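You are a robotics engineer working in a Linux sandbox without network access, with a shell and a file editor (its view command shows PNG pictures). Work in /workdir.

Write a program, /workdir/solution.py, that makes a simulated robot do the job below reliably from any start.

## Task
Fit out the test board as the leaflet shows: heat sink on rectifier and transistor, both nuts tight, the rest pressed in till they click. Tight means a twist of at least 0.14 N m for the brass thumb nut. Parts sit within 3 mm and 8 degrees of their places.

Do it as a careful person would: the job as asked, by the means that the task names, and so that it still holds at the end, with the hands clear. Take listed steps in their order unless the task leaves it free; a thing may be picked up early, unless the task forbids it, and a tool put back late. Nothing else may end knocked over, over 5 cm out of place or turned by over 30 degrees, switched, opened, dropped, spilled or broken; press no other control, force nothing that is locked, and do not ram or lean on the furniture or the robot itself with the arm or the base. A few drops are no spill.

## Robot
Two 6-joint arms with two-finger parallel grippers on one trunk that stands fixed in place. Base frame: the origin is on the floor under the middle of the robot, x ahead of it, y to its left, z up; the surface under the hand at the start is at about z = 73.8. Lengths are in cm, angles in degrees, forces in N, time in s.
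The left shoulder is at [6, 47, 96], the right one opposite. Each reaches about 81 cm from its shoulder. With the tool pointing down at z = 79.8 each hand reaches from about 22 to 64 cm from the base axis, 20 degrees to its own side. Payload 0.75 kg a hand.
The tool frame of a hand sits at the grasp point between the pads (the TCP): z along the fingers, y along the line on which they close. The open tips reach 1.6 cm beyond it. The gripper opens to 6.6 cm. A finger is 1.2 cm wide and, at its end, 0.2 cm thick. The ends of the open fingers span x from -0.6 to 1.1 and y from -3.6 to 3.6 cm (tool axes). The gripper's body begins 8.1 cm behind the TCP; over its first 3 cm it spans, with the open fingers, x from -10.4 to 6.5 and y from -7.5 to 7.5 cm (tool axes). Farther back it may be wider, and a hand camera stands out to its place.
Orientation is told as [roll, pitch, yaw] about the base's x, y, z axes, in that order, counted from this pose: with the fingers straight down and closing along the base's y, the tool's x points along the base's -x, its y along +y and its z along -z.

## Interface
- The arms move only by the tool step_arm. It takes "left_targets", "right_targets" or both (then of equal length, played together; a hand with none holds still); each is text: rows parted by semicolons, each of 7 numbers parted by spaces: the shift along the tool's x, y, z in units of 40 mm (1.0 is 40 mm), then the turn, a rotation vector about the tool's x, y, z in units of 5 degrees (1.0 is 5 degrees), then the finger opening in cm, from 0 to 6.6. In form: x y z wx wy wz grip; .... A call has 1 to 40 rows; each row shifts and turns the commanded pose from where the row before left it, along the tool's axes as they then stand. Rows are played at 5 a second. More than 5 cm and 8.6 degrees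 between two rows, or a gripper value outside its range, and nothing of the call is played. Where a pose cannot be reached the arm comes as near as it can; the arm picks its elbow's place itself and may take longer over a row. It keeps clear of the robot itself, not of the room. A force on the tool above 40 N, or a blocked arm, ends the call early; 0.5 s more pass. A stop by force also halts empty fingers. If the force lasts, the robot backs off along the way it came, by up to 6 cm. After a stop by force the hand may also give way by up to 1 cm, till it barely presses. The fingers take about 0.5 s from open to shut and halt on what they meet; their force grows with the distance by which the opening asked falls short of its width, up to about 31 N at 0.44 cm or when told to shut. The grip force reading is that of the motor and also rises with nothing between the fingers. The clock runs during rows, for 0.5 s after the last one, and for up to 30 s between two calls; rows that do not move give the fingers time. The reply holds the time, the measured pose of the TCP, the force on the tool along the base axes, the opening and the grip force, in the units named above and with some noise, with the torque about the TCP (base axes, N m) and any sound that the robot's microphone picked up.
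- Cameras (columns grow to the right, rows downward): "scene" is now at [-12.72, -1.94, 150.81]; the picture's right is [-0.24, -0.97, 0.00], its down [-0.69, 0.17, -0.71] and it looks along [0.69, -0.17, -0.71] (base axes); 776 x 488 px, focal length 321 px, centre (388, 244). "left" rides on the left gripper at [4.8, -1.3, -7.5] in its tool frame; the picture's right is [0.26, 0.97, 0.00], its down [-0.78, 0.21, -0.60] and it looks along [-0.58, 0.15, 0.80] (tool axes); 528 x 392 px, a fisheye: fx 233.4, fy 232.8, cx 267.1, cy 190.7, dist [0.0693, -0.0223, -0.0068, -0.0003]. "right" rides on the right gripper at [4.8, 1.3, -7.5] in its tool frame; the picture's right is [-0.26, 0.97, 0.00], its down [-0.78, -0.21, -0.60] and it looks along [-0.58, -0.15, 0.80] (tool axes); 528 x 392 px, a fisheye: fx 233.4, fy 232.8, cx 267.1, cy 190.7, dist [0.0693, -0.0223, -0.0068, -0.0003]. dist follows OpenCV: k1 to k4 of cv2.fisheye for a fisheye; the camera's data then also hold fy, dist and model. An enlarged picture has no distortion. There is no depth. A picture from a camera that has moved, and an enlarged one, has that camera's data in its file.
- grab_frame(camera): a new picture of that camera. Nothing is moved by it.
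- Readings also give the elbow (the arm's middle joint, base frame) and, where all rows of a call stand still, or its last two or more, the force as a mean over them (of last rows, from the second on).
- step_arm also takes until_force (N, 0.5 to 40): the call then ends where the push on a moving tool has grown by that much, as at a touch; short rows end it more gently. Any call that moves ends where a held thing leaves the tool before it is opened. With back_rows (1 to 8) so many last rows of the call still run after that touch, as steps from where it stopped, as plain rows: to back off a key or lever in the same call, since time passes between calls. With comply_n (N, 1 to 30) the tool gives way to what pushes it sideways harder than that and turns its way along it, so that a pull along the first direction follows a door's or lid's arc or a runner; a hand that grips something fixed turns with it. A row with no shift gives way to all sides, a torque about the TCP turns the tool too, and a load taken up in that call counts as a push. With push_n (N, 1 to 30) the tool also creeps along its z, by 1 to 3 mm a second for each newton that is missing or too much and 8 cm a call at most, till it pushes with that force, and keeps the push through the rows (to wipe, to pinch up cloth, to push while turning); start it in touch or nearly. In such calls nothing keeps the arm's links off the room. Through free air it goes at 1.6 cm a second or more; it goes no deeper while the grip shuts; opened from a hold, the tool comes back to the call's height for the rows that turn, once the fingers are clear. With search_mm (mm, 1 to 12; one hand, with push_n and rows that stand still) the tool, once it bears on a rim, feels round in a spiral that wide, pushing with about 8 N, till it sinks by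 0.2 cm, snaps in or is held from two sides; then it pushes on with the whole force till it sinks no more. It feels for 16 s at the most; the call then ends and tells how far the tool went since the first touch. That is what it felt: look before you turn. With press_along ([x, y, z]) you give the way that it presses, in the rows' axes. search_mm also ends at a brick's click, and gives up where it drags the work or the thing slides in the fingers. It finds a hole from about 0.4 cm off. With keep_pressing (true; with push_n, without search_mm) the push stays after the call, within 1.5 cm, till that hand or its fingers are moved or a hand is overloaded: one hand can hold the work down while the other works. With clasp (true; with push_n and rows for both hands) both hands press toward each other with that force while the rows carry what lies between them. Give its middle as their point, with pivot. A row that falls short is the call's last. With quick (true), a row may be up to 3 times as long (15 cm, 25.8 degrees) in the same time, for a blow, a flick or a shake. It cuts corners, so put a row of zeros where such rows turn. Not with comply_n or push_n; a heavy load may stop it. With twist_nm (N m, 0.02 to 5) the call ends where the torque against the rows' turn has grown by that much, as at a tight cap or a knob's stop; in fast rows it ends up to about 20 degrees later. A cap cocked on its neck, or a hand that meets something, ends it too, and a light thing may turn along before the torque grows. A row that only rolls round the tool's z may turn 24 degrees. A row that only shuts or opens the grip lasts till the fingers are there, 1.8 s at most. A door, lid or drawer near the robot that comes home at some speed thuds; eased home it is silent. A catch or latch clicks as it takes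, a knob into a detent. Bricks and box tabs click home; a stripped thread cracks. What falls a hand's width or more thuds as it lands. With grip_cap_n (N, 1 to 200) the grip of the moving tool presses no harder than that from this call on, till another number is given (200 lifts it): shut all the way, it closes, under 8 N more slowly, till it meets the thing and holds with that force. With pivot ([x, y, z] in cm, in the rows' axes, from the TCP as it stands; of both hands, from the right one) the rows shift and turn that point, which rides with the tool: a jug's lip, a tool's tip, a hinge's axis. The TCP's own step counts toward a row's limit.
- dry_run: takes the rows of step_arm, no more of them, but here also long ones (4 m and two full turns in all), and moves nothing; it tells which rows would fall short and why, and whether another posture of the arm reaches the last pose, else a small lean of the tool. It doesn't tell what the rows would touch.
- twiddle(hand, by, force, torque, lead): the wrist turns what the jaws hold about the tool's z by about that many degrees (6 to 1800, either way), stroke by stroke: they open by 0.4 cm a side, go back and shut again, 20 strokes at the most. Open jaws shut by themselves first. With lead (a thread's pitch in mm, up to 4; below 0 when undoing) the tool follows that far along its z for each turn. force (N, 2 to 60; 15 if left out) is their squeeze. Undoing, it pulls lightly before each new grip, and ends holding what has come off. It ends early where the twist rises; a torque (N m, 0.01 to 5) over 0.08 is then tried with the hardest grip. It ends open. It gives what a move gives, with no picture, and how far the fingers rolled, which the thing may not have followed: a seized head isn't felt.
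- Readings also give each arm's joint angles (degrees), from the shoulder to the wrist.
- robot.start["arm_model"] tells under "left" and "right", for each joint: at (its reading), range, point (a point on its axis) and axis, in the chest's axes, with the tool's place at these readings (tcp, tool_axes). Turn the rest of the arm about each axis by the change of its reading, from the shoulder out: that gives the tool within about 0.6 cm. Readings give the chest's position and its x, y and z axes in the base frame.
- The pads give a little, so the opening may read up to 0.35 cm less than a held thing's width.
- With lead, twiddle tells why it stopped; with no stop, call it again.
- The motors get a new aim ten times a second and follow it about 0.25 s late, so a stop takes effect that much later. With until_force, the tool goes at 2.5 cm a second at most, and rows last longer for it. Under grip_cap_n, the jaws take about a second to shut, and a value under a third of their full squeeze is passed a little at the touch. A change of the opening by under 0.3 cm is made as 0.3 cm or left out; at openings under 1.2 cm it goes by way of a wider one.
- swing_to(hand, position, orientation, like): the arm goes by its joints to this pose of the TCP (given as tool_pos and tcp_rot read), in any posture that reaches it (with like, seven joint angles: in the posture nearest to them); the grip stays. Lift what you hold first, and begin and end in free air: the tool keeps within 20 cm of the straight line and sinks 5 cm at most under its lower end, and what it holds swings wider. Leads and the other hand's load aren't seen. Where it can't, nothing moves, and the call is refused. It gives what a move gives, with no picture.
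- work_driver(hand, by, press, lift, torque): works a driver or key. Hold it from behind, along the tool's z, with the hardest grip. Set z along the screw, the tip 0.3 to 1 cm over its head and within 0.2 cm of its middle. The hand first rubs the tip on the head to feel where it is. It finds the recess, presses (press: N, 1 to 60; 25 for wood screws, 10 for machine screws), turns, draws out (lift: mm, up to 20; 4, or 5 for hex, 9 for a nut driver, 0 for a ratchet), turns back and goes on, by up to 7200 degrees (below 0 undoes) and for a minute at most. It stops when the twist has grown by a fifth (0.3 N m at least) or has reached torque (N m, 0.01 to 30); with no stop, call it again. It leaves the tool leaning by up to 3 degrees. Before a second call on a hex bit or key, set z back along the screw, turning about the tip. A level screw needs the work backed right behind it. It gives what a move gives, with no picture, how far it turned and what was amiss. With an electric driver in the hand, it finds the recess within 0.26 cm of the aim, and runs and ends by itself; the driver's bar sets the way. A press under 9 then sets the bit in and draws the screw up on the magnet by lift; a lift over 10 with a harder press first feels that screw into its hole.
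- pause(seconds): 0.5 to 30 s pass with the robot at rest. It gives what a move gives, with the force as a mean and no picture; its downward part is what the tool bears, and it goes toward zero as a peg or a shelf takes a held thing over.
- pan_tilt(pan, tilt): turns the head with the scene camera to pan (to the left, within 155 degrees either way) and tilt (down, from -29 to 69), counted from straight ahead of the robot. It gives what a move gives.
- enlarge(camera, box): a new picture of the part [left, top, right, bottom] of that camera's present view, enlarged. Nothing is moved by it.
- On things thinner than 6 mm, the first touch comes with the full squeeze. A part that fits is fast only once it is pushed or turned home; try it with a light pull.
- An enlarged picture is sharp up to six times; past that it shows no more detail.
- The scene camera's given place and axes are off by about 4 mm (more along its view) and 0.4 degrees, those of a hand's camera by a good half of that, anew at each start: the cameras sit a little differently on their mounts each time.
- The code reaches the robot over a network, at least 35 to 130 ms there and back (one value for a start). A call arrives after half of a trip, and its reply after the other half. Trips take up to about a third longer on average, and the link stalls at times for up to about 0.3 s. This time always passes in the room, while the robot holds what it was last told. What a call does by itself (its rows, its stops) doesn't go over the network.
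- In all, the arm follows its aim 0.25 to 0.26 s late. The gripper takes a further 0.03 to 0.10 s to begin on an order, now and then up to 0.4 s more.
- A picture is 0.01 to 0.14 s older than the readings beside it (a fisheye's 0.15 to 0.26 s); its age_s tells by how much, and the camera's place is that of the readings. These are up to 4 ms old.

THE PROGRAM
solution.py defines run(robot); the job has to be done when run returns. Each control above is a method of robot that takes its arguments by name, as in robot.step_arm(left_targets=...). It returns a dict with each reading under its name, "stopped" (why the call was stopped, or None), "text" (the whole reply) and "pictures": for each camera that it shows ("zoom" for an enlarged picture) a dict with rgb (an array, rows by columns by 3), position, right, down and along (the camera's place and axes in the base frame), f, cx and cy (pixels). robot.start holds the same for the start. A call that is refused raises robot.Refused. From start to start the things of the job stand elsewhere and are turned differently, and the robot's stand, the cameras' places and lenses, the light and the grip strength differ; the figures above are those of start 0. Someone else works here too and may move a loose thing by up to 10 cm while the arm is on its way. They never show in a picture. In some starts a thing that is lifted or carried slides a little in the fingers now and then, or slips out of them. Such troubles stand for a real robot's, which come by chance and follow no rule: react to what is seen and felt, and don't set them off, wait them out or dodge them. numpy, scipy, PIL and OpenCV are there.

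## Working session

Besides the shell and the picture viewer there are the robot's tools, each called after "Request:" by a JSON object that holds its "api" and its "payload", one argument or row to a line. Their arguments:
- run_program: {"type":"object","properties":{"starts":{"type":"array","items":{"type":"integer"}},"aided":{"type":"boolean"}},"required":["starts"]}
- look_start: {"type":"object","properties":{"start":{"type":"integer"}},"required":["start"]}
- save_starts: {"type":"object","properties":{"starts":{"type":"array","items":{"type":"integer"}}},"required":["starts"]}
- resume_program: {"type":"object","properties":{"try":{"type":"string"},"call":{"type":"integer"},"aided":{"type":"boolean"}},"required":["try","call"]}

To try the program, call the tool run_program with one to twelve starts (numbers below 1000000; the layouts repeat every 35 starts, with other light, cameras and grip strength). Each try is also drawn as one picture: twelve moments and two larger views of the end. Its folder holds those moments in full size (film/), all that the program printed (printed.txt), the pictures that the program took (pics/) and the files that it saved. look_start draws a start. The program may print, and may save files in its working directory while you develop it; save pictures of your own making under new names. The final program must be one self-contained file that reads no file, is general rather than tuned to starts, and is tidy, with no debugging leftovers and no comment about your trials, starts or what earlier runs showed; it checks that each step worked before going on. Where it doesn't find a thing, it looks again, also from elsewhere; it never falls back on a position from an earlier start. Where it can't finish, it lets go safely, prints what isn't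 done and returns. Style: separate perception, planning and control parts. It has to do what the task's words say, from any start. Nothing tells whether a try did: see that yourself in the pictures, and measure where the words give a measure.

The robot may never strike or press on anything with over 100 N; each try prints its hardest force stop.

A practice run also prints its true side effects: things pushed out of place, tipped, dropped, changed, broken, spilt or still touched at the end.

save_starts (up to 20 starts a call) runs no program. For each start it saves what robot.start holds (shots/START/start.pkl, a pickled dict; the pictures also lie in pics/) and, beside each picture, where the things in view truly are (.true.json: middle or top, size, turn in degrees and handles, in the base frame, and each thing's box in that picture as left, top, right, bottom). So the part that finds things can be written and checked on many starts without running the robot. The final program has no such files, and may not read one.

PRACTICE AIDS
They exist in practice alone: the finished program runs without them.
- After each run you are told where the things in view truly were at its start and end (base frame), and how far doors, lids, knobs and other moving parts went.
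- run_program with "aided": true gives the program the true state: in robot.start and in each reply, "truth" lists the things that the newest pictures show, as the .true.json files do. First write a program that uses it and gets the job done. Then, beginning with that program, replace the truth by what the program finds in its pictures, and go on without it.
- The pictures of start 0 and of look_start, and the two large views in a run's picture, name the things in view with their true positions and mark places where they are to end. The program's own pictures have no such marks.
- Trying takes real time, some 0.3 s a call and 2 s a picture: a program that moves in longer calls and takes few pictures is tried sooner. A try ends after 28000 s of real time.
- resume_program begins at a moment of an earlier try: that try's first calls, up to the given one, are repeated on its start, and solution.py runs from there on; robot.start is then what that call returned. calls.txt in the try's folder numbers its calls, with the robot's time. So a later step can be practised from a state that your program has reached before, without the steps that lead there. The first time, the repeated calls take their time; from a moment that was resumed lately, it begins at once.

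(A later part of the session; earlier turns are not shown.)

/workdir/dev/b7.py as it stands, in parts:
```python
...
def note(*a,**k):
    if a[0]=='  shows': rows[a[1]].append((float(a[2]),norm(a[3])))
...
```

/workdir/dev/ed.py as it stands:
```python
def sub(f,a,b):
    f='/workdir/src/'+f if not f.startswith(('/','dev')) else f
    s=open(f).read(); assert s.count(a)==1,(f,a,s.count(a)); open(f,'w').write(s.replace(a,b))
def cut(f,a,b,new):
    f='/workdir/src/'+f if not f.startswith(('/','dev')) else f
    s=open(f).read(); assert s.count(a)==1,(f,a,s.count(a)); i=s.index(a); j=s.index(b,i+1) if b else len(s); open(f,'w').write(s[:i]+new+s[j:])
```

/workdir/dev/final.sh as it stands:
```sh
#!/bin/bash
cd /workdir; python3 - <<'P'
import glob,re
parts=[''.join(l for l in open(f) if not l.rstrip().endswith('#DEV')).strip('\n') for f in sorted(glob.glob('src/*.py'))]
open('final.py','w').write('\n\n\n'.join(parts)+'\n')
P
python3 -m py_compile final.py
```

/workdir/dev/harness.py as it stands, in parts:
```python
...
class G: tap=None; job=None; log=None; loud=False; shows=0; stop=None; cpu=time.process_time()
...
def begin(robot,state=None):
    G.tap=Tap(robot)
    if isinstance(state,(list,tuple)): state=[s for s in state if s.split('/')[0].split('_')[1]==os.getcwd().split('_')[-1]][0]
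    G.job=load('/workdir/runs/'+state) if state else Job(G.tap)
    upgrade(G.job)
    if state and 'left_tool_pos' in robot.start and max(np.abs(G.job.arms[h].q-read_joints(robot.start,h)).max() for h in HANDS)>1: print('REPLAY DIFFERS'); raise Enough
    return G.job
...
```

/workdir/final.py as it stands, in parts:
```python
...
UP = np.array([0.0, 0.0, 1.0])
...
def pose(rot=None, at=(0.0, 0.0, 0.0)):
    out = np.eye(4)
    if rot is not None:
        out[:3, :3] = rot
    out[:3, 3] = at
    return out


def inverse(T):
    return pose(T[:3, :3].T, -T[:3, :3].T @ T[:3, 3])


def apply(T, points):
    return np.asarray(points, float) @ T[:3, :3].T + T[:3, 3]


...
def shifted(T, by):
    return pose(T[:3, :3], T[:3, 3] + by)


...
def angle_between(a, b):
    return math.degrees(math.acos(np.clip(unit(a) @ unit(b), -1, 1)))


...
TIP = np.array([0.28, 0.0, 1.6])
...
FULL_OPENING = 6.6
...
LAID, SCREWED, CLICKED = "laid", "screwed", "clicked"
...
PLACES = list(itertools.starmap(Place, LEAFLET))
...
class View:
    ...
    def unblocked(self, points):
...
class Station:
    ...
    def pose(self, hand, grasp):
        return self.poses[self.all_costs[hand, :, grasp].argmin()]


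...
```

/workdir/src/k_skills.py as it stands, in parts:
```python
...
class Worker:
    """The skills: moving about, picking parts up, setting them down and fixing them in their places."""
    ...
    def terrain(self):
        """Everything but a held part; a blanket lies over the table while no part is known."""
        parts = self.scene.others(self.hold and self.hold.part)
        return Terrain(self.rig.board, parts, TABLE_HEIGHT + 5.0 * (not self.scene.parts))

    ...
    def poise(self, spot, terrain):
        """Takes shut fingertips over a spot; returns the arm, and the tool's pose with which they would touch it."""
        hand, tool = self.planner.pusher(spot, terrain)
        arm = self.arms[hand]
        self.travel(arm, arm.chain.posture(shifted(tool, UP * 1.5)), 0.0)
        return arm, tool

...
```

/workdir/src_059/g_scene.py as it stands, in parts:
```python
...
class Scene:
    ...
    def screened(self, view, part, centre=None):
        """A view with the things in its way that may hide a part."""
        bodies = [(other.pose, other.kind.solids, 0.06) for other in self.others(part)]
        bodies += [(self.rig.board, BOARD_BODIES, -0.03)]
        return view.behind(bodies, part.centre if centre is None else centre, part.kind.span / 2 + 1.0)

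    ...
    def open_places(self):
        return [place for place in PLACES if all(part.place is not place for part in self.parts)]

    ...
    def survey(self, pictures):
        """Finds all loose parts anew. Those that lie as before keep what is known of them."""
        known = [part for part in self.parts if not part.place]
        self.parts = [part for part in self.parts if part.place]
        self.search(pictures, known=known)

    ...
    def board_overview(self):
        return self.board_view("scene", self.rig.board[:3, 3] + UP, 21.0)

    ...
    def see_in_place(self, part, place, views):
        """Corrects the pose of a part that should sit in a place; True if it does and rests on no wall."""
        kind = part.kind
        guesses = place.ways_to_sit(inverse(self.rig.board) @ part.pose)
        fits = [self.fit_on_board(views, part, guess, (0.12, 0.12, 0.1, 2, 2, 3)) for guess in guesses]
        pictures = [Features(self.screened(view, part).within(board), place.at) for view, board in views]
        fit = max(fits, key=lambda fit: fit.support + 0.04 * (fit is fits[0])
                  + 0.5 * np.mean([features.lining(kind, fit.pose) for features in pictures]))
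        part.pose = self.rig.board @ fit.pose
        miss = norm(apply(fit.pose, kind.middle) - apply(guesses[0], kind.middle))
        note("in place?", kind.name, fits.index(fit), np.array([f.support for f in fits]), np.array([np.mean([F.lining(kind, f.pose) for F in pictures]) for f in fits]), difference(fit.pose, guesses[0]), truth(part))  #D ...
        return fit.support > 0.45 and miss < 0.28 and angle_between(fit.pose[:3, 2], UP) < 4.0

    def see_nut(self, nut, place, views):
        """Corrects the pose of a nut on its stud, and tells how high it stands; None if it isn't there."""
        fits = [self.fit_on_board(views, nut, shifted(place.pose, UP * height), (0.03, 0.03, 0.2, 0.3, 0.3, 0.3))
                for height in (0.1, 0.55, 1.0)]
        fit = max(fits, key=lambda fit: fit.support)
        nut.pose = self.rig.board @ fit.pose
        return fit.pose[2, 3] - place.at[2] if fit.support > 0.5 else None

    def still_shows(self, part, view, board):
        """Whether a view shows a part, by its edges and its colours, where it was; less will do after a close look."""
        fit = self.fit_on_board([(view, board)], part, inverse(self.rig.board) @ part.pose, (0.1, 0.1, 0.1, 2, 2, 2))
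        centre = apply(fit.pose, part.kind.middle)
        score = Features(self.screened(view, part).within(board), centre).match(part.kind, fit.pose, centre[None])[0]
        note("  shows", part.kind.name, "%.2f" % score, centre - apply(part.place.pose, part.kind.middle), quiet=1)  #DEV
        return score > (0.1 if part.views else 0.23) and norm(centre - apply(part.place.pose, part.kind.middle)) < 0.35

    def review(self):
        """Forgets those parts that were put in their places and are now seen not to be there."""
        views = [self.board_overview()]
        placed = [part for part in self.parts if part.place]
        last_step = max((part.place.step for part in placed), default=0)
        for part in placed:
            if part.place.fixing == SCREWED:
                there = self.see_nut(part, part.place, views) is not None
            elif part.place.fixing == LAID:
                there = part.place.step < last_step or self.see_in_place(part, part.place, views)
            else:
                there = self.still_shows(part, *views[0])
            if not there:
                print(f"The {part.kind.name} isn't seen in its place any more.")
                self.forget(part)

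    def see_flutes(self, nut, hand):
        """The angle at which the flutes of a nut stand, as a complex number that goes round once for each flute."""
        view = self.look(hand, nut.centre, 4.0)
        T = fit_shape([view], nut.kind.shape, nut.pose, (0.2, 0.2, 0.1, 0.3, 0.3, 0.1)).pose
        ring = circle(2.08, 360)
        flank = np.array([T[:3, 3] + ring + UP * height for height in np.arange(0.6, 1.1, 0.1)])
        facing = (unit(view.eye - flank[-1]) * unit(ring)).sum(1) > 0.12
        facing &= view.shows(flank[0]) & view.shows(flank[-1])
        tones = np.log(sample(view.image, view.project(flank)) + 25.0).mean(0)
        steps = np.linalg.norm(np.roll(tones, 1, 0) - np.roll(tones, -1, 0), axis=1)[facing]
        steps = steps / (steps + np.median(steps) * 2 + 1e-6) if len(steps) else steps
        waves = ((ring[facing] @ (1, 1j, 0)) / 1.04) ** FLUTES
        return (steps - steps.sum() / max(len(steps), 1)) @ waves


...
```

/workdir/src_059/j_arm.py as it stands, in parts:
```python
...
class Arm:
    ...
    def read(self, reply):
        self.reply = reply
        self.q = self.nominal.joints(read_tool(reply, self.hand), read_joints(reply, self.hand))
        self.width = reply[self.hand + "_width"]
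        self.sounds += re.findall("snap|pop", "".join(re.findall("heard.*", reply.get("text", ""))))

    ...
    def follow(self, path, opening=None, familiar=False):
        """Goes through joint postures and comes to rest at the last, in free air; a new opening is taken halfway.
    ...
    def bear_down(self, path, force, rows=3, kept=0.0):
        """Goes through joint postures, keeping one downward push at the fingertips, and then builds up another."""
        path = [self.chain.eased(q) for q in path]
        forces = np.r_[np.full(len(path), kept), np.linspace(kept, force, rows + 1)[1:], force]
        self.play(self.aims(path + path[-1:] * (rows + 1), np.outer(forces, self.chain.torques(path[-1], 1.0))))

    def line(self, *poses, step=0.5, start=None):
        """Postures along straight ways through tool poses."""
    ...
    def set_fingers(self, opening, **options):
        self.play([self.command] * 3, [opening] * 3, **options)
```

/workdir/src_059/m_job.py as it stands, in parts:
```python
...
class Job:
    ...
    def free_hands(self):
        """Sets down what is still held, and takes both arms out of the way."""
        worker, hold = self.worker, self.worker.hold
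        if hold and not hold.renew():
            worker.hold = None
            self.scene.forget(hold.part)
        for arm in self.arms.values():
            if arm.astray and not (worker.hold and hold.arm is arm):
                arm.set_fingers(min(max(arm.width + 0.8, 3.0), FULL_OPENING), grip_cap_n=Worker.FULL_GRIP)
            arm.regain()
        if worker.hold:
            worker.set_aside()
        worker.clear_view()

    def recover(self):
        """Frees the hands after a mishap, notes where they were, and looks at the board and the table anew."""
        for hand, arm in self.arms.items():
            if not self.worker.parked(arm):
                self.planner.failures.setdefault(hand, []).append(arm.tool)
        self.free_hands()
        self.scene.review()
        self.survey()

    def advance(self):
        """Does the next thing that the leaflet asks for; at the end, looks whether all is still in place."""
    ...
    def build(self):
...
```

```bash
cd /workdir && python - <<'E'
exec(open('/workdir/dev/ed.py').read())
sub('g_scene.py','''        return fit.support > 0.45 and miss < 0.28 and angle_between(fit.pose[:3, 2], UP) < 4.0
''','''        leeway = 0.28 if place.wall_height else 0.55
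        return fit.support > 0.45 and miss < leeway and angle_between(fit.pose[:3, 2], UP) < 4.0
''')
cut('g_scene.py','''    def review(self):''','''    def see_flutes''','''    def covered(self, part, view):
        """Whether a known thing hides the top of a part in a view."""
        return not self.screened(view, part).unblocked(apply(part.pose, UP[None] * part.kind.size[2]))[0]

    def review(self):
        """Forgets those parts that were put in their places and are now seen not to be there; True if none are."""
        view, board = self.board_overview()
        placed = [part for part in self.parts if part.place]
        for part in placed:
            if part.place.fixing == SCREWED:
                there = self.see_nut(part, part.place, [(view, board)]) is not None
            elif part.place.fixing == LAID:
                there = (any(other.place.step > part.place.step for other in placed) or self.covered(part, view)
                         or self.see_in_place(part, part.place, [(view, board)]))
            else:
                there = self.still_shows(part, view, board)
            if not there:
                print(f"The {part.kind.name} isn't seen in its place any more.")
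                self.forget(part)
        return all(part in self.parts for part in placed)

''')
sub('m_job.py','''        self.free_hands()
        self.scene.review()
        self.survey()
''','''        self.free_hands()
        self.survey()
        if not self.scene.review():
            self.survey()
''')
sub('m_job.py','''looks at the board and the table anew''','''looks at the table and the board anew''')
sub('m_job.py','''            self.scene.review()
            if self.scene.open_places():
                raise''','''            if not self.scene.review():
                raise''')
sub('m_job.py','''                arm.set_fingers(min(max(arm.width + 0.8, 3.0), FULL_OPENING), grip_cap_n=Worker.FULL_GRIP)
''','''                arm.loosen(grip_cap_n=Worker.FULL_GRIP)
''')
s=open('/workdir/src/j_arm.py').read()
s=s.rstrip('\n')+'''

    def loosen(self, **options):
        """Opens the fingers to let go of anything, and takes them back a little if they wedge between things."""
        opening = min(max(self.width + 0.8, 3.0), FULL_OPENING)
        self.set_fingers(opening, **options)
        note("loosen", opening, self.width)  #DEV
        if self.width < opening - 0.3:
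            self.set_fingers(max(self.width - 0.8, 0.0))
'''
open('/workdir/src/j_arm.py','w').write(s)
E
cat > dev/x11.py <<'E'
def run(robot):
    G.max_mishaps=3; G.stop=lambda job:sum(bool(p.place) for p in job.scene.parts)>=3
    job=begin(robot,'056_start1401/cp299.pkl'); w=job.worker; sc=job.scene
    placed=lambda:[p.kind.name for p in sc.parts if p.place]
    job.recover()
    for place in (PLACES[-1],PLACES[-3]):
        try:
            arm,tool=w.poise(apply(job.rig.board,place.at+UP*.75),w.terrain())
            arm.follow(arm.line(shifted(tool,-UP*.4))); arm.bear_down(arm.line(shifted(tool,-UP*.8),step=.15),2.5)
            note('IN SOCKET',apply(inverse(job.rig.board)@arm.tool,TIP)-place.at)
            arm.astray=True; job.free_hands(); print('freed',place.kind.name)
        except Mishap as e: print('wedge',e)
    try: job.build()
    except Enough: pass
    print(placed(),G.tap.n)
    for forget in (0,1):
        hs=[p for p in sc.parts if p.kind.name=='heat sink'][0]; hs.place=None
        if forget: sc.forget(hs)
        try: job.recover(); print(placed()); job.build()
        except Enough: pass
        print(forget,placed(),G.tap.n)
E
bash dev/mk.sh dev/x11.py
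```

```text
(no output)
```

Request:
{"api": "resume_program", "payload": {
  "try": "056_start1401",
  "call": 299,
  "aided": true
}}

```text
start 1401: the program ran to its end; ended at 1169 s after 109 calls; force stops 0; side effects: none; picture: runs/061_start1401/film.png
truly, at the start (base frame, cm): bridge rectifier middle [44.0, -16.9, 74.4], turned 145.0 degrees; power transistor middle [33.4, 8.9, 74.4], turned -89.0 degrees; long heat sink middle [38.3, 3.1, 75.0], turned -91.0 degrees; choke coil middle [41.5, -9.3, 74.7], turned -67.0 degrees; black box capacitor middle [39.6, -28.9, 74.6], turned -67.0 degrees; black box capacitor middle [41.7, 23.7, 74.6], turned 173.0 degrees; grey box capacitor middle [43.3, -22.8, 74.9], turned -157.0 degrees; small transformer middle [47.5, -45.4, 74.8], turned 101.0 degrees; yellow box capacitor middle [50.4, 13.8, 74.4], turned 61.0 degrees; plug-in relay middle [53.8, -39.1, 74.7], turned -82.0 degrees; blue can capacitor middle [56.2, 17.7, 74.6], turned 75.0 degrees; blue can capacitor middle [54.9, -19.1, 74.6], turned -172.0 degrees; purple can capacitor middle [39.2, 14.2, 74.4], turned 157.0 degrees; fuse carrier middle [36.8, -21.7, 74.4], turned -7.0 degrees; control card middle [50.9, -34.3, 74.2], turned -2.0 degrees; round buzzer middle [48.5, -30.0, 74.5], turned 154.0 degrees
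truly, at the end (base frame, cm): bridge rectifier middle [59.3, 5.5, 76.2], turned 180.0 degrees; power transistor middle [59.3, 1.1, 76.2], turned -90.0 degrees; long heat sink middle [59.3, 3.2, 78.0], turned 89.0 degrees; choke coil middle [41.5, -9.3, 74.7], turned -67.0 degrees; black box capacitor middle [39.6, -28.9, 74.6], turned -67.0 degrees; black box capacitor middle [41.7, 23.7, 74.6], turned 173.0 degrees; grey box capacitor middle [43.3, -22.8, 74.9], turned -157.0 degrees; small transformer middle [47.5, -45.4, 74.8], turned 101.0 degrees; yellow box capacitor middle [50.4, 13.8, 74.4], turned 61.0 degrees; plug-in relay middle [53.8, -39.1, 74.7], turned -82.0 degrees; blue can capacitor middle [56.2, 17.7, 74.6], turned 75.0 degrees; blue can capacitor middle [54.9, -19.1, 74.6], turned -172.0 degrees; purple can capacitor middle [39.2, 14.2, 74.4], turned 157.0 degrees; fuse carrier middle [36.8, -21.7, 74.4], turned -7.0 degrees; control card middle [50.9, -34.3, 74.2], turned -2.0 degrees; round buzzer middle [48.5, -30.0, 74.5], turned 154.0 degrees
freed fuse carrier
freed buzzer
['transistor', 'rectifier', 'heat sink'] 371
['transistor', 'rectifier']
0 ['transistor', 'rectifier', 'heat sink'] 393
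['transistor', 'rectifier']
1 ['transistor', 'rectifier', 'heat sink'] 408
```

```bash
cd /workdir && bash dev/final.sh && cp final.py solution.py && wc -l solution.py && awk 'length>120' solution.py | wc -l && grep -n "#DEV\|note(" solution.py | head; python -m pyflakes solution.py 2>&1 | head; diff final_059.py solution.py
```

```text
2871 solution.py
0
python3.13: No module named pyflakes
1556c1556,1557
<         return fit.support > 0.45 and miss < 0.28 and angle_between(fit.pose[:3, 2], UP) < 4.0
---
>         leeway = 0.28 if place.wall_height else 0.55
>         return fit.support > 0.45 and miss < leeway and angle_between(fit.pose[:3, 2], UP) < 4.0
1572a1574,1577
>     def covered(self, part, view):
>         """Whether a known thing hides the top of a part in a view."""
>         return not self.screened(view, part).unblocked(apply(part.pose, UP[None] * part.kind.size[2]))[0]
> 
1574,1575c1579,1580
<         """Forgets those parts that were put in their places and are now seen not to be there."""
<         views = [self.board_overview()]
---
>         """Forgets those parts that were put in their places and are now seen not to be there; True if none are."""
>         view, board = self.board_overview()
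1577d1581
<         last_step = max((part.place.step for part in placed), default=0)
1580c1584
<                 there = self.see_nut(part, part.place, views) is not None
---
>                 there = self.see_nut(part, part.place, [(view, board)]) is not None
1582c1586,1587
<                 there = part.place.step < last_step or self.see_in_place(part, part.place, views)
---
>                 there = (any(other.place.step > part.place.step for other in placed) or self.covered(part, view)
>                          or self.see_in_place(part, part.place, [(view, board)]))
1584c1589
<                 there = self.still_shows(part, *views[0])
---
>                 there = self.still_shows(part, view, board)
1587a1593
>         return all(part in self.parts for part in placed)
2229a2236,2242
>     def loosen(self, **options):
>         """Opens the fingers to let go of anything, and takes them back a little if they wedge between things."""
>         opening = min(max(self.width + 0.8, 3.0), FULL_OPENING)
>         self.set_fingers(opening, **options)
>         if self.width < opening - 0.3:
>             self.set_fingers(max(self.width - 0.8, 0.0))
> 
2796c2809
<                 arm.set_fingers(min(max(arm.width + 0.8, 3.0), FULL_OPENING), grip_cap_n=Worker.FULL_GRIP)
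---
>                 arm.loosen(grip_cap_n=Worker.FULL_GRIP)
2803c2816
<         """Frees the hands after a mishap, notes where they were, and looks at the board and the table anew."""
---
>         """Frees the hands after a mishap, notes where they were, and looks at the table and the board anew."""
2808d2820
<         self.scene.review()
2809a2822,2823
>         if not self.scene.review():
>             self.survey()
2823,2824c2837
<             self.scene.review()
<             if self.scene.open_places():
---
>             if not self.scene.review():
```

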